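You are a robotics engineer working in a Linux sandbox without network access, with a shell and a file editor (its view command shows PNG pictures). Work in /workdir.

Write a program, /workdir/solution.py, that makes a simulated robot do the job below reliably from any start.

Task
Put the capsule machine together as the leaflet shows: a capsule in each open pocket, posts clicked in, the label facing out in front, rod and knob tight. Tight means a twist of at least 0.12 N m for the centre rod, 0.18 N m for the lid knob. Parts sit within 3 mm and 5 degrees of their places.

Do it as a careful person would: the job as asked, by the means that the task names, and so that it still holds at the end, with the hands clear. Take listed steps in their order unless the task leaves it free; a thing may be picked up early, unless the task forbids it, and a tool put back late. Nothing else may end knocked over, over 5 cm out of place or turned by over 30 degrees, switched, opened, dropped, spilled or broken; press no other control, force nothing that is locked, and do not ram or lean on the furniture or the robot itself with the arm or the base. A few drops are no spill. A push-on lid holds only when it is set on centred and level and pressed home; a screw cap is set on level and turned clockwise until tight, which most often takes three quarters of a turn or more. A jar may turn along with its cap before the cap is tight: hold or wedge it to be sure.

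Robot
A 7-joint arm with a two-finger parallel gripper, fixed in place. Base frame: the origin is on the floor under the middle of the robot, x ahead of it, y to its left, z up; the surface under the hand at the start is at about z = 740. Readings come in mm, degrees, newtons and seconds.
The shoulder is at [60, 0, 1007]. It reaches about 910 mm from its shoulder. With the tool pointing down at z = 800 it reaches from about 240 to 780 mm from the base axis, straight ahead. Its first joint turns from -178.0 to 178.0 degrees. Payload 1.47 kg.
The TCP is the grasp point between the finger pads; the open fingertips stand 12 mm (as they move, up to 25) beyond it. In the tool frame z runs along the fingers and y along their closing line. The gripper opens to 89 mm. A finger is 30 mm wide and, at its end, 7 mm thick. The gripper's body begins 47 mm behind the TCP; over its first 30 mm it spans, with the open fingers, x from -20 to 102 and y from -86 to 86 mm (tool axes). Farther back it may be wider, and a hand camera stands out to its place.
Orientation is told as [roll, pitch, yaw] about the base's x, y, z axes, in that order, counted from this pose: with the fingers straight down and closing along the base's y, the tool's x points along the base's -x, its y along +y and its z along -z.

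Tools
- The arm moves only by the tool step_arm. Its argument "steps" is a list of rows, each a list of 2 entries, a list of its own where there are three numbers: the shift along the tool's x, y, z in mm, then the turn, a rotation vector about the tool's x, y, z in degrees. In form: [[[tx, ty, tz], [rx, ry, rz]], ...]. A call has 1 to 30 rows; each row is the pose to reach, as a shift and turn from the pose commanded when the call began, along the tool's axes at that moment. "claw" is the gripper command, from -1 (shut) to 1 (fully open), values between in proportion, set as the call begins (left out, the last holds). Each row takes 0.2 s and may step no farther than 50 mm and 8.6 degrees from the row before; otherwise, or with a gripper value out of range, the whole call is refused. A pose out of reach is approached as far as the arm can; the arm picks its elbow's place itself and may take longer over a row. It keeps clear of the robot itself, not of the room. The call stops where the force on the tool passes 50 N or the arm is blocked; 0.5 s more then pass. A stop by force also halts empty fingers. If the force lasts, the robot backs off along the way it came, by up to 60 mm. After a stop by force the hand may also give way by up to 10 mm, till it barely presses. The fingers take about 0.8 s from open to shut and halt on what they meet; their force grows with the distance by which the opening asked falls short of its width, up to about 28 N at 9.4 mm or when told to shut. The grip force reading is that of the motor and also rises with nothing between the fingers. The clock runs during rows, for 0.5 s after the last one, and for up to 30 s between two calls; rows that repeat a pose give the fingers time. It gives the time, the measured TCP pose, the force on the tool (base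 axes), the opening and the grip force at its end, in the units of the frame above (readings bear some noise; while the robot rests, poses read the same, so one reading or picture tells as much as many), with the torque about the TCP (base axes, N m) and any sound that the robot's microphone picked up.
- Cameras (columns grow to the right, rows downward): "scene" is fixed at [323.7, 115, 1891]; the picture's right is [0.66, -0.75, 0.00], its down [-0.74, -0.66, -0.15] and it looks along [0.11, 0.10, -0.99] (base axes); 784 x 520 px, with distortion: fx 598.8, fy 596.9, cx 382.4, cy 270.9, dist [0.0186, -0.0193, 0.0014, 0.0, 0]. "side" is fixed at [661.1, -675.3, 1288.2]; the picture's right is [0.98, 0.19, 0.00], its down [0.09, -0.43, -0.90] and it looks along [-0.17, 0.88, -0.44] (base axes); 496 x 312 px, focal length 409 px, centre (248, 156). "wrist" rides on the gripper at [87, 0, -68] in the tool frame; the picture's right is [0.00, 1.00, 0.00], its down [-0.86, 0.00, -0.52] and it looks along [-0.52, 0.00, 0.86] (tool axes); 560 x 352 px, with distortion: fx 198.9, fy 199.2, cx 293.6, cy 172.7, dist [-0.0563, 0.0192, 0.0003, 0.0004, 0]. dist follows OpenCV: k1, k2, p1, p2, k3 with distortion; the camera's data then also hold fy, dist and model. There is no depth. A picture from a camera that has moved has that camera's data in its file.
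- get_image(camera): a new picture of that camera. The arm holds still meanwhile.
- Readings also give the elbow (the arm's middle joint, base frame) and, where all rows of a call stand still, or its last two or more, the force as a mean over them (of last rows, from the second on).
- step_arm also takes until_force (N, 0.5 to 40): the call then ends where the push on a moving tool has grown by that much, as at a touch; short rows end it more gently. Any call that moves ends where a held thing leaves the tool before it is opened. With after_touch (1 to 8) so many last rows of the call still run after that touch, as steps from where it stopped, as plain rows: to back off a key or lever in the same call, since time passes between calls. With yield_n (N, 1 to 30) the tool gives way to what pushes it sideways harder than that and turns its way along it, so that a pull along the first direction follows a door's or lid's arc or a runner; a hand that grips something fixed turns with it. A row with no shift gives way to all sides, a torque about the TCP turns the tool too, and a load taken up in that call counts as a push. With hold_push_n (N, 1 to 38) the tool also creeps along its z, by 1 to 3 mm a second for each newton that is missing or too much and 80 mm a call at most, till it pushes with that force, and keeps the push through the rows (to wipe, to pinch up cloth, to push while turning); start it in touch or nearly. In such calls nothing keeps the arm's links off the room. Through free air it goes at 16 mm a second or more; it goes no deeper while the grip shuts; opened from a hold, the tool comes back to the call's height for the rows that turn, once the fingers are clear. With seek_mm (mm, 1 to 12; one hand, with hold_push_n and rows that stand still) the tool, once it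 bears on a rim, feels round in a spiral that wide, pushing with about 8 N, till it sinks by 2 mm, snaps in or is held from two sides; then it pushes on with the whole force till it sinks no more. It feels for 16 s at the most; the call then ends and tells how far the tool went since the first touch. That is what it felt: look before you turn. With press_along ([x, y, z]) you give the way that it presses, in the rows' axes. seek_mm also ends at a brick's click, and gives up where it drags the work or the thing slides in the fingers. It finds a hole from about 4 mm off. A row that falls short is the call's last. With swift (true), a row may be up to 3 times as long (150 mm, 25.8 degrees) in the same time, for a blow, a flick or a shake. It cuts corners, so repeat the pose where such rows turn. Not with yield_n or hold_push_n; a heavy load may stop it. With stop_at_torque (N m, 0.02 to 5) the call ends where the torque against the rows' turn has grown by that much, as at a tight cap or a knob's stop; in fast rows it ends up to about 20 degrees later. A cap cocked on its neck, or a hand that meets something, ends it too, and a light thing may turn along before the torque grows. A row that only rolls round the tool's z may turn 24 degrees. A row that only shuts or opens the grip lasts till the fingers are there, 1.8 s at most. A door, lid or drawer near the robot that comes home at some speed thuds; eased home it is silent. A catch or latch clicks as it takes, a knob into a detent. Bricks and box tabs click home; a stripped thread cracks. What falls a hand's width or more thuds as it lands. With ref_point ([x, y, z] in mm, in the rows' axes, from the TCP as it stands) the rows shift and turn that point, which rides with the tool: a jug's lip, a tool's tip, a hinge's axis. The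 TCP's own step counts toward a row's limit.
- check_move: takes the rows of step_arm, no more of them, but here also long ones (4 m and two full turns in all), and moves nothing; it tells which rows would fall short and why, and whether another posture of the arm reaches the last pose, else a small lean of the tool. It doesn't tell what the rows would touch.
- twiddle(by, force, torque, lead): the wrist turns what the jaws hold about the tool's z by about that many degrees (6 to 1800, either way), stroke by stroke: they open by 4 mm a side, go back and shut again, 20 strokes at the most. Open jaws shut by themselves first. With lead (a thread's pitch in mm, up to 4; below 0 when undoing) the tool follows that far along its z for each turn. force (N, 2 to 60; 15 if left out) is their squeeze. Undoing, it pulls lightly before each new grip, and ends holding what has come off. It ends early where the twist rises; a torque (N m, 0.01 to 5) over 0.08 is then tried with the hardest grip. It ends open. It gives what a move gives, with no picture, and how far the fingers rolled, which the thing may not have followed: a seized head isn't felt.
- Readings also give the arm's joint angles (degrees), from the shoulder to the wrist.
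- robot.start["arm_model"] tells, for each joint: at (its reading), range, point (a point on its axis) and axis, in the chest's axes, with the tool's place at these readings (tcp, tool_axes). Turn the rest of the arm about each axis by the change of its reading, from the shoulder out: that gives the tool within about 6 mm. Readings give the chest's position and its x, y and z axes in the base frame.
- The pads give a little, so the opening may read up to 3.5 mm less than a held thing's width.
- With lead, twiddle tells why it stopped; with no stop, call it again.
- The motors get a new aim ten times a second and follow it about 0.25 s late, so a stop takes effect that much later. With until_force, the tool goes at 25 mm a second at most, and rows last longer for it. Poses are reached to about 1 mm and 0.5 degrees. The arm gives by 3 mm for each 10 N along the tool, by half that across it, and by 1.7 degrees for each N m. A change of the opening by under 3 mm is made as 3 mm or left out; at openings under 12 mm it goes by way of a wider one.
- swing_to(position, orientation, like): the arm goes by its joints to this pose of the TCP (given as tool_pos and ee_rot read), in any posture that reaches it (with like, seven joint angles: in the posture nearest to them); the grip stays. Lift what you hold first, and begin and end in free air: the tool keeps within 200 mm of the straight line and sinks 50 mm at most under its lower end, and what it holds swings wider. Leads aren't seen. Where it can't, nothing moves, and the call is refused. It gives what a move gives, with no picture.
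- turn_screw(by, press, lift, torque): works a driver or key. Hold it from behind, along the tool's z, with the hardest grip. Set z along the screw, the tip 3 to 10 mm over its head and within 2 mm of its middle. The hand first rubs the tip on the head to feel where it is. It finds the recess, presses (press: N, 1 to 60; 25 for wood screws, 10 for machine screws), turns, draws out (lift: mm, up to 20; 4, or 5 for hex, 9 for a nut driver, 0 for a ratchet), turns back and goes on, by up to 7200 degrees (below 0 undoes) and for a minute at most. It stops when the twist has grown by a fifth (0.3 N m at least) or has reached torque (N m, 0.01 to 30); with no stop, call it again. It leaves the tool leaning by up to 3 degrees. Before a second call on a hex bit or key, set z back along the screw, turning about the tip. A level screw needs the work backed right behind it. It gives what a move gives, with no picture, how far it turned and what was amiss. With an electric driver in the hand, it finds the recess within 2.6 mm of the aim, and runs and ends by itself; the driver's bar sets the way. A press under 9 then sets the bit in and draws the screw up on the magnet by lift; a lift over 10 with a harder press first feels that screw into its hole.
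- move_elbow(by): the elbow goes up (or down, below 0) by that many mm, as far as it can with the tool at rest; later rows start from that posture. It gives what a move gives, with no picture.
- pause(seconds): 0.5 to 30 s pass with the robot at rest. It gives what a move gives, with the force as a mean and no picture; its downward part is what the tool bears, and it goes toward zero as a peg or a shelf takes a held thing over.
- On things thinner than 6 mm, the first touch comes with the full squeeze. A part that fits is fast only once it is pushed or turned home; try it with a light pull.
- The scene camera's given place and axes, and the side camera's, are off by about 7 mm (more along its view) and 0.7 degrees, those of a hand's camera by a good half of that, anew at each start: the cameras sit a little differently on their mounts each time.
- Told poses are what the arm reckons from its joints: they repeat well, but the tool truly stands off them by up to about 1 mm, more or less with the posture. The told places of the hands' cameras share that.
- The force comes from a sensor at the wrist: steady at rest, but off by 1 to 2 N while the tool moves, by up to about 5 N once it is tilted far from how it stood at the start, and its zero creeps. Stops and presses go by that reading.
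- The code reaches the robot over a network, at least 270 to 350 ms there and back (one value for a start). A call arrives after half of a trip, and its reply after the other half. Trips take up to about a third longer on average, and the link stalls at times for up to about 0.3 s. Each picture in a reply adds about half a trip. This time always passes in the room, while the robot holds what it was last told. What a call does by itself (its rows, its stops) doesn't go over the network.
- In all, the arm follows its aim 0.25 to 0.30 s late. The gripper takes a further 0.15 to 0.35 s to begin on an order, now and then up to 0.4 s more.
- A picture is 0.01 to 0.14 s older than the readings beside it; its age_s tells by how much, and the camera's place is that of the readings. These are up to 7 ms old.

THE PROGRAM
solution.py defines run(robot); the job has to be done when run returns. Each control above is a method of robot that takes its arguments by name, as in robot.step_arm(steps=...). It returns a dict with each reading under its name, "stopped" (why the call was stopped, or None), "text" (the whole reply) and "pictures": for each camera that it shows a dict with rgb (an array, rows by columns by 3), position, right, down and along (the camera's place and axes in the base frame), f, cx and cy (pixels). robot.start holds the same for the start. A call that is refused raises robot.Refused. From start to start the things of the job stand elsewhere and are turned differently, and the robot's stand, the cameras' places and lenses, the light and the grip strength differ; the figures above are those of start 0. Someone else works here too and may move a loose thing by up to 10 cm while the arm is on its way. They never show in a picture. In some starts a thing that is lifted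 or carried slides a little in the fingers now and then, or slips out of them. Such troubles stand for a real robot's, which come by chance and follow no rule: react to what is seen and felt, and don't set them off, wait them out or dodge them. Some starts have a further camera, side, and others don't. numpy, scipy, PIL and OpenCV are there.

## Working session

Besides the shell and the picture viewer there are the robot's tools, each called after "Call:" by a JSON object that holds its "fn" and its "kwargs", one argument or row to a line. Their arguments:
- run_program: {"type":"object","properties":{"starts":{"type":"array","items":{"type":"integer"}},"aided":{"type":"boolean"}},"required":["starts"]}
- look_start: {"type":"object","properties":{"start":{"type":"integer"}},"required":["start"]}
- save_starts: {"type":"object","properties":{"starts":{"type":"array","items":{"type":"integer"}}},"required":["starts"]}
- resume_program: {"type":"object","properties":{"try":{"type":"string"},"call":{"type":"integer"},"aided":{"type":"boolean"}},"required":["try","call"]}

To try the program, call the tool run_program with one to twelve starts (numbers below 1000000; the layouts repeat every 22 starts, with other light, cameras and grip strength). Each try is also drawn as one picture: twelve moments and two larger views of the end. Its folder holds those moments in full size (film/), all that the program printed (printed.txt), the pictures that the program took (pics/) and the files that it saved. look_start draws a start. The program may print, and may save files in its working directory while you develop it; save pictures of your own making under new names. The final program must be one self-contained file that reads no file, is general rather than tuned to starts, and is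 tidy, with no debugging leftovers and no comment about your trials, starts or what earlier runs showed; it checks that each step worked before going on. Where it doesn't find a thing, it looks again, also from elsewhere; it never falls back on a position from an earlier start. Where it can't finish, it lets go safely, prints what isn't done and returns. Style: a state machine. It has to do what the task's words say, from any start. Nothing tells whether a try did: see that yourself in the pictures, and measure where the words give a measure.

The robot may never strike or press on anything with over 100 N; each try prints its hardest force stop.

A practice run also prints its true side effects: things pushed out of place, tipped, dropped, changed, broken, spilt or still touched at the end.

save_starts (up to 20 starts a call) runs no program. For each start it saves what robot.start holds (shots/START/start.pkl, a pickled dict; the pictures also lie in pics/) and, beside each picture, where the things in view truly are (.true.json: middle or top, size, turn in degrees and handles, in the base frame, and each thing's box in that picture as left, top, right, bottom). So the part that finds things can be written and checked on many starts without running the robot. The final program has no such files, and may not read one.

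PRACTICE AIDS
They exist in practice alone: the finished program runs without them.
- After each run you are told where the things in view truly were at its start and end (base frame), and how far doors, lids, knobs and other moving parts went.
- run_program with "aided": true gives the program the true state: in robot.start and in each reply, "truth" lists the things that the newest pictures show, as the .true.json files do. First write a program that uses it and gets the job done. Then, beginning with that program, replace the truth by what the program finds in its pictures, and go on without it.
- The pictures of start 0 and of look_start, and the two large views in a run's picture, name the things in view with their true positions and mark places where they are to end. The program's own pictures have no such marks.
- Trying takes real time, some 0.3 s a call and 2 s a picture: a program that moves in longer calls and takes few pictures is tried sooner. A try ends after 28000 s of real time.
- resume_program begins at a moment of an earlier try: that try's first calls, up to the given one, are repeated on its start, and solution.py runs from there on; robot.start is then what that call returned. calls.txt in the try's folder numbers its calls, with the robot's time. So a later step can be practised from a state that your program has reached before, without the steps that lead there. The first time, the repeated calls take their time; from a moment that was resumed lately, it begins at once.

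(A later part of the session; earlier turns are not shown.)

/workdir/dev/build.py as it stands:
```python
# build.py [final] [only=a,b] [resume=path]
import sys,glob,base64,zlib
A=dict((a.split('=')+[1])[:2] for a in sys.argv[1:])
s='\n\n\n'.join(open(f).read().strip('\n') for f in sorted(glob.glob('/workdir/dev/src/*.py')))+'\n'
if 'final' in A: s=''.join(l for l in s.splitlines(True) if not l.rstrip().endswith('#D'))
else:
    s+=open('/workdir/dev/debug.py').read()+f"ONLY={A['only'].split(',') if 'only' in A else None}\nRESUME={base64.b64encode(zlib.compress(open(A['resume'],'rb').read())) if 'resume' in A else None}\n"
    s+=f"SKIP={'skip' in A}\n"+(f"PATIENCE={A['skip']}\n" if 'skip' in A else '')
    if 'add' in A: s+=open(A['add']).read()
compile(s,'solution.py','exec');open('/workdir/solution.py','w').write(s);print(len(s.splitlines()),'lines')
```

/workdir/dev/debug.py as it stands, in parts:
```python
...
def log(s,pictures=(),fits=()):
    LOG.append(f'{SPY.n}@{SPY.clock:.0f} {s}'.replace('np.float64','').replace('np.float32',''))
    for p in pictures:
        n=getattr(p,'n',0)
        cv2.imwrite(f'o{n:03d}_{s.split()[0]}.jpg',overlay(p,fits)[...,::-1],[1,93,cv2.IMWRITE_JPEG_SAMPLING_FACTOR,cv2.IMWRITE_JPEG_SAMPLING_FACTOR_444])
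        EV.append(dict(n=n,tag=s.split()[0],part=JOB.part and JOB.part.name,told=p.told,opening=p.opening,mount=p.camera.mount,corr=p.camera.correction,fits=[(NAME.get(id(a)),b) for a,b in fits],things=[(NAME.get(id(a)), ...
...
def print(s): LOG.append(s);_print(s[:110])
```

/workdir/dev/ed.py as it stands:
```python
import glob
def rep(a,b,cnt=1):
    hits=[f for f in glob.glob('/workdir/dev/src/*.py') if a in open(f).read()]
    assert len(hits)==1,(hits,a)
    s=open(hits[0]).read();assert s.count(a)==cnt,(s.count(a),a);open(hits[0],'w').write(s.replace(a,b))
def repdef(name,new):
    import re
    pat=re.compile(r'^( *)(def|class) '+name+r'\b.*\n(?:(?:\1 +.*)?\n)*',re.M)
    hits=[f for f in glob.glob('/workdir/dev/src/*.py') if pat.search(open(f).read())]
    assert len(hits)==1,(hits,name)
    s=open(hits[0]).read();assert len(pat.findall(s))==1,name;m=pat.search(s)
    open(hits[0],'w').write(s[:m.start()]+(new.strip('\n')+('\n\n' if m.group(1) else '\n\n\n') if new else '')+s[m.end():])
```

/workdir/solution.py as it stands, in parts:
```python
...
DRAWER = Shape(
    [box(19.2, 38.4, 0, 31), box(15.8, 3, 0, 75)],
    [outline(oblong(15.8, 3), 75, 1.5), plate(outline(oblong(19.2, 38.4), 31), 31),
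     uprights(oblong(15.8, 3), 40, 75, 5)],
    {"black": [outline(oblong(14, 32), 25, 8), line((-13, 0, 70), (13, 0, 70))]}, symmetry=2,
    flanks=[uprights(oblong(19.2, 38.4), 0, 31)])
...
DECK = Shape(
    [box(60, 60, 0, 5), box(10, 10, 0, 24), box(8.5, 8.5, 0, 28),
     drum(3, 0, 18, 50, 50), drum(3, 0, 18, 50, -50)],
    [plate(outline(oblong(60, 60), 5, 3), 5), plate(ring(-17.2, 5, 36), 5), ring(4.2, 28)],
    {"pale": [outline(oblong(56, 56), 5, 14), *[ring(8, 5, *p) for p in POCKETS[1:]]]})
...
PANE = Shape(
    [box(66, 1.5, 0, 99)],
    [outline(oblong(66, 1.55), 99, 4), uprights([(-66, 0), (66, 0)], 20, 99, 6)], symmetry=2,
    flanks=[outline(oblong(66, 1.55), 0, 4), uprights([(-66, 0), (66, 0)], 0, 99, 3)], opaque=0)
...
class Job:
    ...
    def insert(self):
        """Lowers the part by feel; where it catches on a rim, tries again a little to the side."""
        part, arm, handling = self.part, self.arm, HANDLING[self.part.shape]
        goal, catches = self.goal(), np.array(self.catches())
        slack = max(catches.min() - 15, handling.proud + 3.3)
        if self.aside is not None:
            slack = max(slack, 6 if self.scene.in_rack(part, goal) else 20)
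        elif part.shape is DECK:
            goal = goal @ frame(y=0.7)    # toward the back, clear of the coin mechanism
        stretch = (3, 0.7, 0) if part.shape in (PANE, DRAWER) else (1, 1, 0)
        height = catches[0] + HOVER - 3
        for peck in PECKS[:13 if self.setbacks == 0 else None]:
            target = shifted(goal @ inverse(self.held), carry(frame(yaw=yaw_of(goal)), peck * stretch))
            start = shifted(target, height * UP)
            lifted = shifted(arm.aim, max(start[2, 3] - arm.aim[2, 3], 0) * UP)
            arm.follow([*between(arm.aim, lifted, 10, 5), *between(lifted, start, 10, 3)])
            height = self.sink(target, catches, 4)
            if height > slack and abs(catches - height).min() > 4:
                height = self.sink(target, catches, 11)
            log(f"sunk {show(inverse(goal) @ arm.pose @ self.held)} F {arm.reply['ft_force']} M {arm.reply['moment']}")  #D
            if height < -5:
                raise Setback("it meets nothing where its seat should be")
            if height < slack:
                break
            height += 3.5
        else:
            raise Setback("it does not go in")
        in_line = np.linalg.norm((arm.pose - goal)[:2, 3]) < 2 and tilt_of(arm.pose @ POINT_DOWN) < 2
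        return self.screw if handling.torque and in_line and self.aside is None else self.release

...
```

```bash
cd /workdir && cut -c1-200 runs/049_start223/log.txt; echo; cut -c1-200 runs/049_start232/log.txt | sed -n '/coin mechanism/,$p' | tail -32
```

```text
9@13 stock rack 0.00 [232.2 543.0 740.0 / 0.0 0.0 42.9] q [(0.82)]
9@13 label 0 [0.   0.28]
17@30 calibrated 0.91 [0.4 -5.8 4.3 / 0.6 0.0 -0.4] body [495.2 283.1 740.0 / 0.0 0.0 -45.0] leaflet True
17@30 stock lid 0.00 [831.8 168.9 740.0 / 0.0 0.0 51.6] q [(0.95)]
17@30 stock capsule wheel 0.00 [350.4 191.8 740.0 / 0.0 0.0 52.9] q [(0.92)]
17@30 stock deck plate 0.00 [332.4 402.0 740.0 / 0.0 0.0 -30.5] q [(0.89), (0.14)]
17@30 stock brush plate 0.00 [703.6 296.5 741.4 / 5.2 -31.1 -162.9] q [(0.87)]
17@30 stock brush stand 0.00 [665.7 208.0 740.0 / 0.0 0.0 43.4] q [(0.95), (0.19)]
17@30 stock coin drawer 0.00 [596.9 131.5 740.0 / 0.0 0.0 56.0] q [(0.88), (0.29), (0.2)]
17@30 stock capsule 1 0.00 [785.5 -11.7 740.0 / 0.0 0.0 -0.0] q [(0.85), (0.81), (0.8)]
17@30 stock capsule 2 0.00 [690.7 -17.4 740.0 / 0.0 0.0 0.0] q [(0.81), (0.8), (0.14)]
17@30 stock capsule 3 0.00 [602.4 -65.5 740.0 / 0.0 0.0 0.0] q [(0.8), (0.14)]
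17@30 stock coin mechanism 0.00 [442.3 118.3 740.0 / 0.0 0.0 21.2] q [(0.96), (0.35), (0.34)]
17@30 stock lid knob 0.00 [558.4 7.1 740.0 / 0.0 0.0 0.0] q [(0.71), (0.19), (0.08)]
17@30 === coin drawer
17@30 plan grip [-0.0 0.0 76.7 / 0.0 -0.0 0.0] pinch [ 0. 13.] 
19@42 close q 0.89 change [0.1 -0.4 -0.0 / 0.0 0.0 -0.5] at [596.5 131.6 740.0 / 0.0 0.0 -124.5]
23@51 grip w 6.0 F [-0.4, 0.2, -0.3] miss [ 0.1  0.2 -0.1]
24@52 lifted F [0.2, 0.3, -0.6]
28@60 inhand q 0.70 [-0.1 0.0 0.1 / -0.0 0.0 0.0] slid q 0.61 [-0.2 -0.0 0.3 / -0.0 0.0 0.0] w 6.0
28@60 body q 0.95 machine body [-0.2 -0.1 0.0 / 0.0 0.0 0.0]
31@72 sunk [0.0 -0.2 0.1 / -0.0 0.1 -0.2] F [-0.5, 0.5, 0.4] M [-0.02, -0.06, 0.0]
35@78 body q 0.97 machine body [0.4 -0.0 0.0 / 0.0 0.0 -0.0]
35@78 placed q 0.76 [-0.1 0.4 0.0 / 0.0 0.0 0.1]
35@78 === coin mechanism
35@78 plan grip [0.0 2.0 65.8 / 0.0 -0.0 180.0] pinch [ 0. 16.] 
37@81 close q 0.94 change [-0.3 -0.5 0.0 / 0.0 0.0 0.2] at [442.2 117.8 740.0 / 0.0 0.0 21.4]
41@90 grip w 28.3 F [-0.3, 0.7, 0.0] miss [ 0.3 -0.3  0. ]
42@91 lifted F [-0.2, 0.4, -3.1]
46@98 inhand q 0.94 [0.6 0.0 -0.3 / -0.0 -0.0 -0.1] slid q 0.89 [0.2 0.1 -0.1 / -0.1 0.0 -0.0] w 28.3
46@98 body q 0.93 machine body [-0.2 0.5 0.0 / 0.0 0.0 -0.0]
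48@107 sunk [0.3 -0.1 -0.3 / -0.3 0.0 0.1] F [0.0, 0.2, -2.8] M [-0.02, 0.01, 0.01]
52@112 body q 0.91 machine body [-0.3 -0.3 0.0 / 0.0 0.0 0.0]
52@112 placed q 0.92 [0.7 0.9 0.0 / 0.0 0.0 -0.1]
52@112 === deck plate
52@112 plan grip [0.0 0.0 33.0 / 0.0 -0.0 -90.0] pinch [ 0. 15.] 
55@117 close q 1.00 change [0.0 -0.2 0.0 / 0.0 0.0 -0.1] at [332.3 401.9 740.0 / 0.0 0.0 -30.5]
59@126 grip w 20.0 F [-0.4, -0.1, 1.0] miss [-0.   0.2  0. ]
60@127 lifted F [-0.4, -0.1, -1.5]
64@133 inhand q 0.98 [0.2 0.1 0.1 / -0.1 0.2 0.1] slid q 0.90 [0.1 0.1 0.1 / -0.1 0.1 0.1] w 20.0
64@133 body q 0.88 machine body [0.2 -0.1 0.0 / 0.0 0.0 0.1]
66@138 sunk [0.1 1.2 5.4 / 0.7 0.1 0.0] F [-0.2, -0.1, 0.6] M [-0.03, -0.05, -0.01]
68@142 sunk [0.8 -1.1 4.4 / -0.7 0.2 0.0] F [0.1, -0.2, 0.9] M [-0.06, 0.12, 0.0]
70@145 sunk [0.4 -1.4 4.8 / -0.0 -0.1 0.0] F [0.1, 0.3, 0.2] M [-0.07, 0.12, 0.01]
72@148 sunk [-1.3 0.4 6.0 / 0.3 -0.1 0.1] F [-0.1, 0.1, -0.2] M [-0.04, -0.03, -0.01]
74@152 sunk [0.3 1.2 5.7 / 0.4 0.1 -0.4] F [-0.2, -0.3, -0.2] M [0.04, -0.02, 0.01]
76@155 sunk [1.8 -0.1 5.3 / -0.2 -0.3 0.0] F [0.4, -0.2, 0.5] M [-0.04, -0.04, -0.03]
78@158 sunk [-2.0 -1.5 5.7 / -0.1 0.4 0.1] F [0.1, 0.0, -0.6] M [0.04, 0.02, 0.01]
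80@161 sunk [0.4 2.1 5.3 / 0.5 0.2 0.1] F [-0.3, 0.0, -0.3] M [0.02, -0.07, 0.0]
82@165 sunk [0.7 -1.6 4.9 / -0.4 -0.0 0.1] F [0.4, 0.4, -1.1] M [0.0, -0.02, -0.03]
84@168 sunk [-0.9 0.3 5.9 / -0.0 -0.0 -0.3] F [0.2, -0.3, -0.1] M [0.02, -0.06, -0.01]
86@171 sunk [1.0 0.8 6.0 / 0.1 0.1 0.2] F [-0.5, 0.3, 1.0] M [-0.2, 0.01, -0.03]
88@174 sunk [-0.0 -1.4 4.7 / -0.1 0.1 -0.3] F [-0.2, 0.4, 0.4] M [-0.09, 0.03, 0.0]
90@178 sunk [-1.2 1.3 6.1 / 0.4 0.1 0.2] F [0.2, 0.3, 0.2] M [-0.03, -0.1, 0.01]
90@178 SETBACK
deck plate: it does not go in
92@179 inhand q 0.98 [0.1 0.1 0.2 / -0.1 -0.2 0.1] slid q 0.96 [0.1 0.1 0.2 / -0.1 -0.1 0.1] w 20.0
92@179 body q 0.86 machine body [0.0 0.2 0.0 / 0.0 0.0 -0.0]
94@185 sunk [-0.1 -0.3 -0.1 / -0.0 -0.0 -0.1] F [-0.2, 0.5, -0.3] M [-0.06, -0.01, 0.01]
98@190 body q 0.79 machine body [0.6 -0.2 0.0 / 0.0 0.0 0.1]
98@190 placed q 1.00 [-0.6 1.1 0.0 / 0.0 0.0 -0.3]
END calls 98 clock 190 cpu 14

14@26 stock lid knob 0.00 [595.0 44.8 740.0 / 0.0 0.0 0.0] q [(0.66), (0.46), (0.45)]
14@26 === coin drawer
14@26 plan grip [-0.0 0.0 76.7 / 0.0 -0.0 0.0] pinch [ 0. 13.] 
16@34 close q 0.84 change [0.0 0.0 -0.0 / 0.0 0.0 0.6] at [664.1 338.3 740.0 / 0.0 0.0 137.8]
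20@43 grip w 6.0 F [0.2, 0.0, 0.0] miss [0.  0.2 0.3]
21@44 lifted F [0.4, -0.2, -0.8]
25@52 inhand q 0.66 [-0.6 0.0 -0.1 / 0.0 0.1 -0.0] slid q 0.53 [-0.4 0.0 -0.5 / 0.0 0.1 -0.0] w 6.0
25@52 body q 0.91 machine body [0.1 -0.1 0.0 / 0.0 0.0 -0.0]
28@65 sunk [-0.4 -0.4 0.1 / -0.0 0.1 0.0] F [-0.1, 0.1, 0.0] M [0.0, -0.07, 0.0]
32@70 body q 0.93 machine body [0.1 0.3 0.0 / 0.0 0.0 0.0]
32@70 placed q 0.58 [0.6 0.4 0.0 / 0.0 0.0 -1.1]
32@70 === coin mechanism
32@70 plan grip [-0.0 2.0 65.8 / 0.0 -0.0 0.0] pinch [ 0. 16.] 
36@77 close q 0.88 change [-0.2 -0.3 0.0 / 0.0 0.0 -0.4] at [568.5 103.0 740.0 / 0.0 0.0 -123.9]
40@85 grip w 28.4 F [-0.3, -0.3, -0.1] miss [ 0.4 -0.  -0.4]
41@87 lifted F [-0.4, 0.2, -2.4]
45@93 inhand q 0.95 [-0.1 0.0 0.2 / -0.1 0.2 -0.0] slid q 0.87 [-0.0 0.0 0.2 / -0.1 0.0 -0.0] w 28.4
45@93 body q 0.89 machine body [0.1 -0.3 0.0 / 0.0 0.0 -0.0]
47@102 sunk [-0.0 -0.2 0.1 / 0.0 0.0 -0.3] F [0.0, 0.8, -2.0] M [-0.07, -0.04, 0.01]
51@107 body q 0.86 machine body [-0.3 0.1 0.0 / 0.0 0.0 0.2]
51@107 placed q 0.92 [0.3 -0.3 0.0 / 0.0 0.0 -0.6]
51@107 === deck plate
51@107 plan grip [0.0 0.0 33.0 / 0.0 -0.0 -90.0] pinch [ 0. 15.] 
54@115 close q 0.99 change [0.2 0.5 0.0 / 0.0 0.0 -0.1] at [465.4 474.9 740.0 / 0.0 0.0 -122.3]
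58@124 grip w 20.0 F [0.0, 0.1, 0.2] miss [-0.1 -0.5  0.1]
59@125 lifted F [-0.3, 0.1, -1.0]
63@132 inhand q 0.97 [0.2 -0.0 0.5 / 0.0 0.1 -0.2] slid q 0.88 [0.2 -0.0 0.5 / 0.0 0.0 -0.2] w 20.0
63@132 body q 0.93 machine body [-0.2 0.0 0.0 / 0.0 0.0 -0.1]
65@138 sunk [-0.2 0.3 0.5 / 0.1 0.1 0.2] F [-0.3, -0.1, 0.9] M [0.11, 0.05, 0.04]
69@144 body q 0.75 machine body [0.2 0.3 0.0 / 0.0 0.0 0.1]
69@144 placed q 1.00 [-0.4 0.2 0.0 / 0.0 0.0 0.1]
END calls 69 clock 144 cpu 12
```

```bash
cd /workdir && cat > dev/h4.py <<'E'
import glob,re
for f in sorted(glob.glob('/workdir/runs/04[569]_*/log.txt')+glob.glob('/workdir/runs/03[46]_*/log.txt')):
    t=open(f).read()
    if '=== deck plate' not in t: continue
    t=t.split('=== deck plate')[1].split('=== ')[0]
    s=re.findall(r'sunk \[(\S+) (\S+) (\S+) ',t)
    p=re.findall(r'placed q \S+ \[(\S+) (\S+) ',t)
    print(f.split('/')[-2],len(s),p[-1:],' | '.join(' '.join(x) for x in (s if len(s)<7 else s[:5]+s[-1:])))
E
python3 dev/h4.py
```

```text
034_start150 1 [('0.2', '0.1')] 0.1 0.8 -0.3
034_start151 1 [('-0.8', '-0.1')] 0.4 0.5 0.2
034_start152 4 [('-1.0', '-0.2')] 0.4 0.1 5.9 | 0.5 -0.1 5.5 | 0.4 -1.4 6.7 | -0.8 0.8 0.7
034_start153 5 [('-1.0', '0.8')] 0.2 0.4 4.7 | 1.0 0.0 5.5 | -0.3 -1.1 5.9 | -1.1 0.3 6.2 | 0.6 0.7 0.4
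034_start154 26 [('-1.2', '1.1')] 0.1 -0.2 5.4 | 1.1 0.1 5.8 | 0.6 -0.7 5.4 | -1.6 -0.1 5.9 | 0.3 1.2 6.4 | -0.3 0.8 0.5
034_start155 4 [('0.1', '0.7')] 0.2 0.3 4.4 | 0.6 -0.1 4.9 | -0.1 -1.2 5.5 | -0.9 0.6 0.2
034_start156 1 [('-0.4', '-0.3')] 0.4 -0.2 -0.0
034_start157 8 [('0.3', '-1.2')] -0.0 0.6 4.8 | 0.8 -0.4 4.9 | 0.2 -0.4 4.5 | -1.0 0.4 6.4 | -0.0 0.1 3.5 | 0.5 0.5 3.1
034_start158 1 [('0.4', '-1.4')] -0.3 0.1 0.2
034_start160 1 [('-0.7', '-0.0')] 0.6 0.7 0.2
034_start161 1 [('1.2', '-0.7')] 0.2 0.5 0.4
036_start162 8 [('-0.3', '0.9')] -0.4 0.1 5.1 | 0.9 0.2 5.6 | -0.3 -1.2 5.8 | -0.6 0.3 5.4 | 0.1 0.3 5.3 | -0.6 1.4 0.6
036_start163 44 [('-0.5', '1.2')] 0.7 -0.1 5.5 | 0.5 -0.1 5.2 | -0.6 -0.2 5.5 | -0.5 -0.2 5.9 | -0.0 0.3 4.8 | 0.3 0.8 0.2
036_start164 1 [('-0.8', '-0.2')] -0.2 0.4 0.3
036_start165 2 [('1.0', '0.3')] -0.6 0.6 5.7 | 0.8 -0.2 1.5
036_start166 13 [('-0.9', '0.2')] -0.2 0.1 4.3 | 1.6 1.0 5.9 | 0.0 -2.1 4.7 | -1.6 1.0 6.1 | 0.2 -0.1 4.5 | -1.0 1.1 0.3
036_start167 5 [('1.2', '-0.2')] -0.0 0.2 5.3 | 0.4 -0.2 5.1 | 0.1 -0.7 5.1 | -1.8 0.2 6.1 | 0.7 1.1 1.2
036_start168 1 [('0.2', '-0.6')] 0.1 0.7 0.1
036_start169 5 [('-0.5', '-0.2')] 0.3 -0.0 5.4 | 1.5 -0.3 6.3 | 0.0 -0.7 5.6 | -1.3 -0.0 5.9 | -0.6 0.9 0.4
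036_start170 14 [('-1.2', '0.9')] -0.3 0.1 6.6 | 1.2 0.2 6.3 | -0.0 -1.1 5.6 | -1.5 -0.1 6.1 | 0.9 1.6 6.0 | 0.0 0.5 0.8
036_start171 13 [('-0.3', '-0.2')] 0.2 -0.1 5.8 | 1.2 1.0 5.7 | -0.2 -1.6 5.9 | -0.9 0.4 5.8 | -0.7 0.4 5.5 | 0.3 1.1 0.4
036_start172 5 [('0.4', '1.0')] -0.1 0.0 5.6 | 1.6 0.1 6.1 | -0.5 -1.2 5.8 | -1.1 0.4 5.5 | 0.2 1.2 0.5
036_start173 5 [('-1.3', '1.1')] -0.1 -0.0 4.9 | 1.3 0.1 5.8 | -0.4 -1.2 5.8 | -0.9 0.2 5.8 | -0.5 1.1 0.1
045_start198 8 [('0.7', '1.1')] 0.4 0.2 4.6 | 0.9 0.4 5.1 | -0.2 -1.2 5.8 | -0.9 -0.6 4.9 | 0.2 1.8 5.6 | -0.2 0.8 0.2
045_start199 1 [('0.1', '-0.3')] -1.0 -0.3 -0.3
045_start200 1 [('0.8', '-1.1')] 0.5 -0.1 0.9
045_start201 5 [('0.7', '0.8')] -0.5 0.0 5.2 | 1.5 0.3 5.7 | -0.5 -1.3 5.8 | -1.0 0.2 4.9 | 0.5 1.2 0.2
045_start202 5 [('1.0', '0.9')] -0.1 1.1 5.6 | 0.8 -0.8 5.8 | 0.7 -0.6 5.2 | -2.1 0.4 5.5 | 0.2 0.4 0.6
045_start203 1 [('0.4', '0.9')] 0.4 0.3 0.2
045_start204 8 [('0.1', '0.2')] 0.2 0.3 4.6 | 0.7 0.0 5.1 | -0.3 -1.1 5.0 | -0.8 -0.1 4.8 | -0.1 1.9 6.5 | 0.1 1.2 0.3
045_start205 1 [('0.5', '0.5')] -0.3 0.3 0.2
045_start206 1 [('0.7', '-0.4')] -0.2 -0.1 0.0
045_start207 1 [('-0.6', '0.6')] 0.0 0.1 0.4
045_start208 40 [('-0.2', '-0.3')] 0.2 0.8 5.7 | 1.2 0.1 5.8 | 0.0 -2.4 5.4 | -1.5 0.9 6.3 | 0.3 1.4 6.1 | 0.3 0.6 0.3
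045_start209 13 [('0.0', '0.2')] 0.3 -0.0 4.2 | 0.5 -0.0 5.8 | -0.2 -1.1 5.5 | -0.4 -0.1 4.5 | -0.4 1.0 5.9 | -0.5 1.0 0.2
046_start210 14 [('0.4', '0.1')] 0.0 0.1 6.0 | 1.3 -0.1 6.3 | -0.2 -0.8 5.5 | -1.5 -0.1 6.1 | 0.5 1.6 6.3 | -0.1 -0.6 0.5
046_start211 1 [('-1.0', '0.2')] -0.6 0.1 0.3
046_start212 1 [('0.0', '0.7')] 0.2 0.3 0.2
046_start213 3 [('1.0', '-0.1')] -0.3 -0.2 5.9 | 1.2 0.3 6.3 | 0.5 -1.0 0.3
046_start214 1 [('-0.6', '1.0')] -0.0 0.0 0.4
046_start215 2 [('0.8', '-0.1')] 0.4 0.7 5.8 | 0.6 0.1 0.2
046_start216 2 [('0.6', '-0.5')] -0.1 0.6 6.0 | 0.8 -0.4 0.5
046_start217 3 [('-1.1', '0.2')] 0.1 1.0 5.5 | 0.9 -0.9 4.5 | -0.2 -0.8 -0.1
046_start218 2 [('0.7', '-0.3')] 0.2 1.0 6.6 | 0.6 -0.8 1.0
046_start219 1 [('-0.1', '1.2')] 0.3 0.3 0.8
046_start220 1 [('-1.6', '1.2')] -0.3 0.3 0.7
046_start231 3 [('0.2', '-0.1')] -0.5 0.1 5.0 | 1.2 -0.3 5.4 | -0.2 -0.4 -0.0
049_start223 14 [('-0.6', '1.1')] 0.1 1.2 5.4 | 0.8 -1.1 4.4 | 0.4 -1.4 4.8 | -1.3 0.4 6.0 | 0.3 1.2 5.7 | -0.1 -0.3 -0.1
049_start232 1 [('-0.4', '0.2')] -0.2 0.3 0.5
```

```bash
cd /workdir/dev && cat > e1.py <<'E'
from ed import *
rep('''        stretch = (3, 0.7, 0) if part.shape in (PANE, DRAWER) else (1, 1, 0)
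''','''        stretch = {PANE: (3, 0.7, 0), DRAWER: (3, 0.7, 0), DECK: 0.6}.get(part.shape, 1)
''')
E
python3 e1.py && cd /workdir && cp -r dev/src dev/src_v12 && python3 dev/build.py final && python3 dev/names.py; cp solution.py dev/final_v12.py; grep -n '#D\|open(\|pickle\|imwrite\|truth' solution.py; diff dev/final_v11.py solution.py
```

```text
2515 lines
unused globals ['run']
long lines []
2000,2001c2000,2001
<         """Draws a part that cannot be gripped into the open by its top."""
<         part, scene = self.part, self.scene
---
>         """Draws a part that cannot be gripped into the open by its top or, out of reach, by its near end."""
>         part, scene, kinematics = self.part, self.scene, self.arm.kinematics
2005c2005
<                    for spot in free_spots(scene.table, self.arm.kinematics.shoulder, others, middle, 8)]
---
>                    for spot in free_spots(scene.table, kinematics.shoulder, others, middle, 8)]
2007,2008c2007,2009
<         top = skin[skin[:, 2] > skin[:, 2].max() - 3].mean(0)
<         has_moved = not scene.in_rack(part, part.pose) and self.drag(options, top, 0, 4)
---
>         near_end = skin[np.argsort(skin @ heading(kinematics.azimuth(middle)))[:len(skin) // 8]]
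>         tops = [points[points[:, 2] > points[:, 2].max() - 3].mean(0) for points in (skin, near_end)]
>         has_moved = not scene.in_rack(part, part.pose) and any(self.drag(options, top, 0, 4) for top in tops)
2142c2143
<         stretch = (3, 0.7, 0) if part.shape in (PANE, DRAWER) else (1, 1, 0)
---
>         stretch = {PANE: (3, 0.7, 0), DRAWER: (3, 0.7, 0), DECK: 0.6}.get(part.shape, 1)
```

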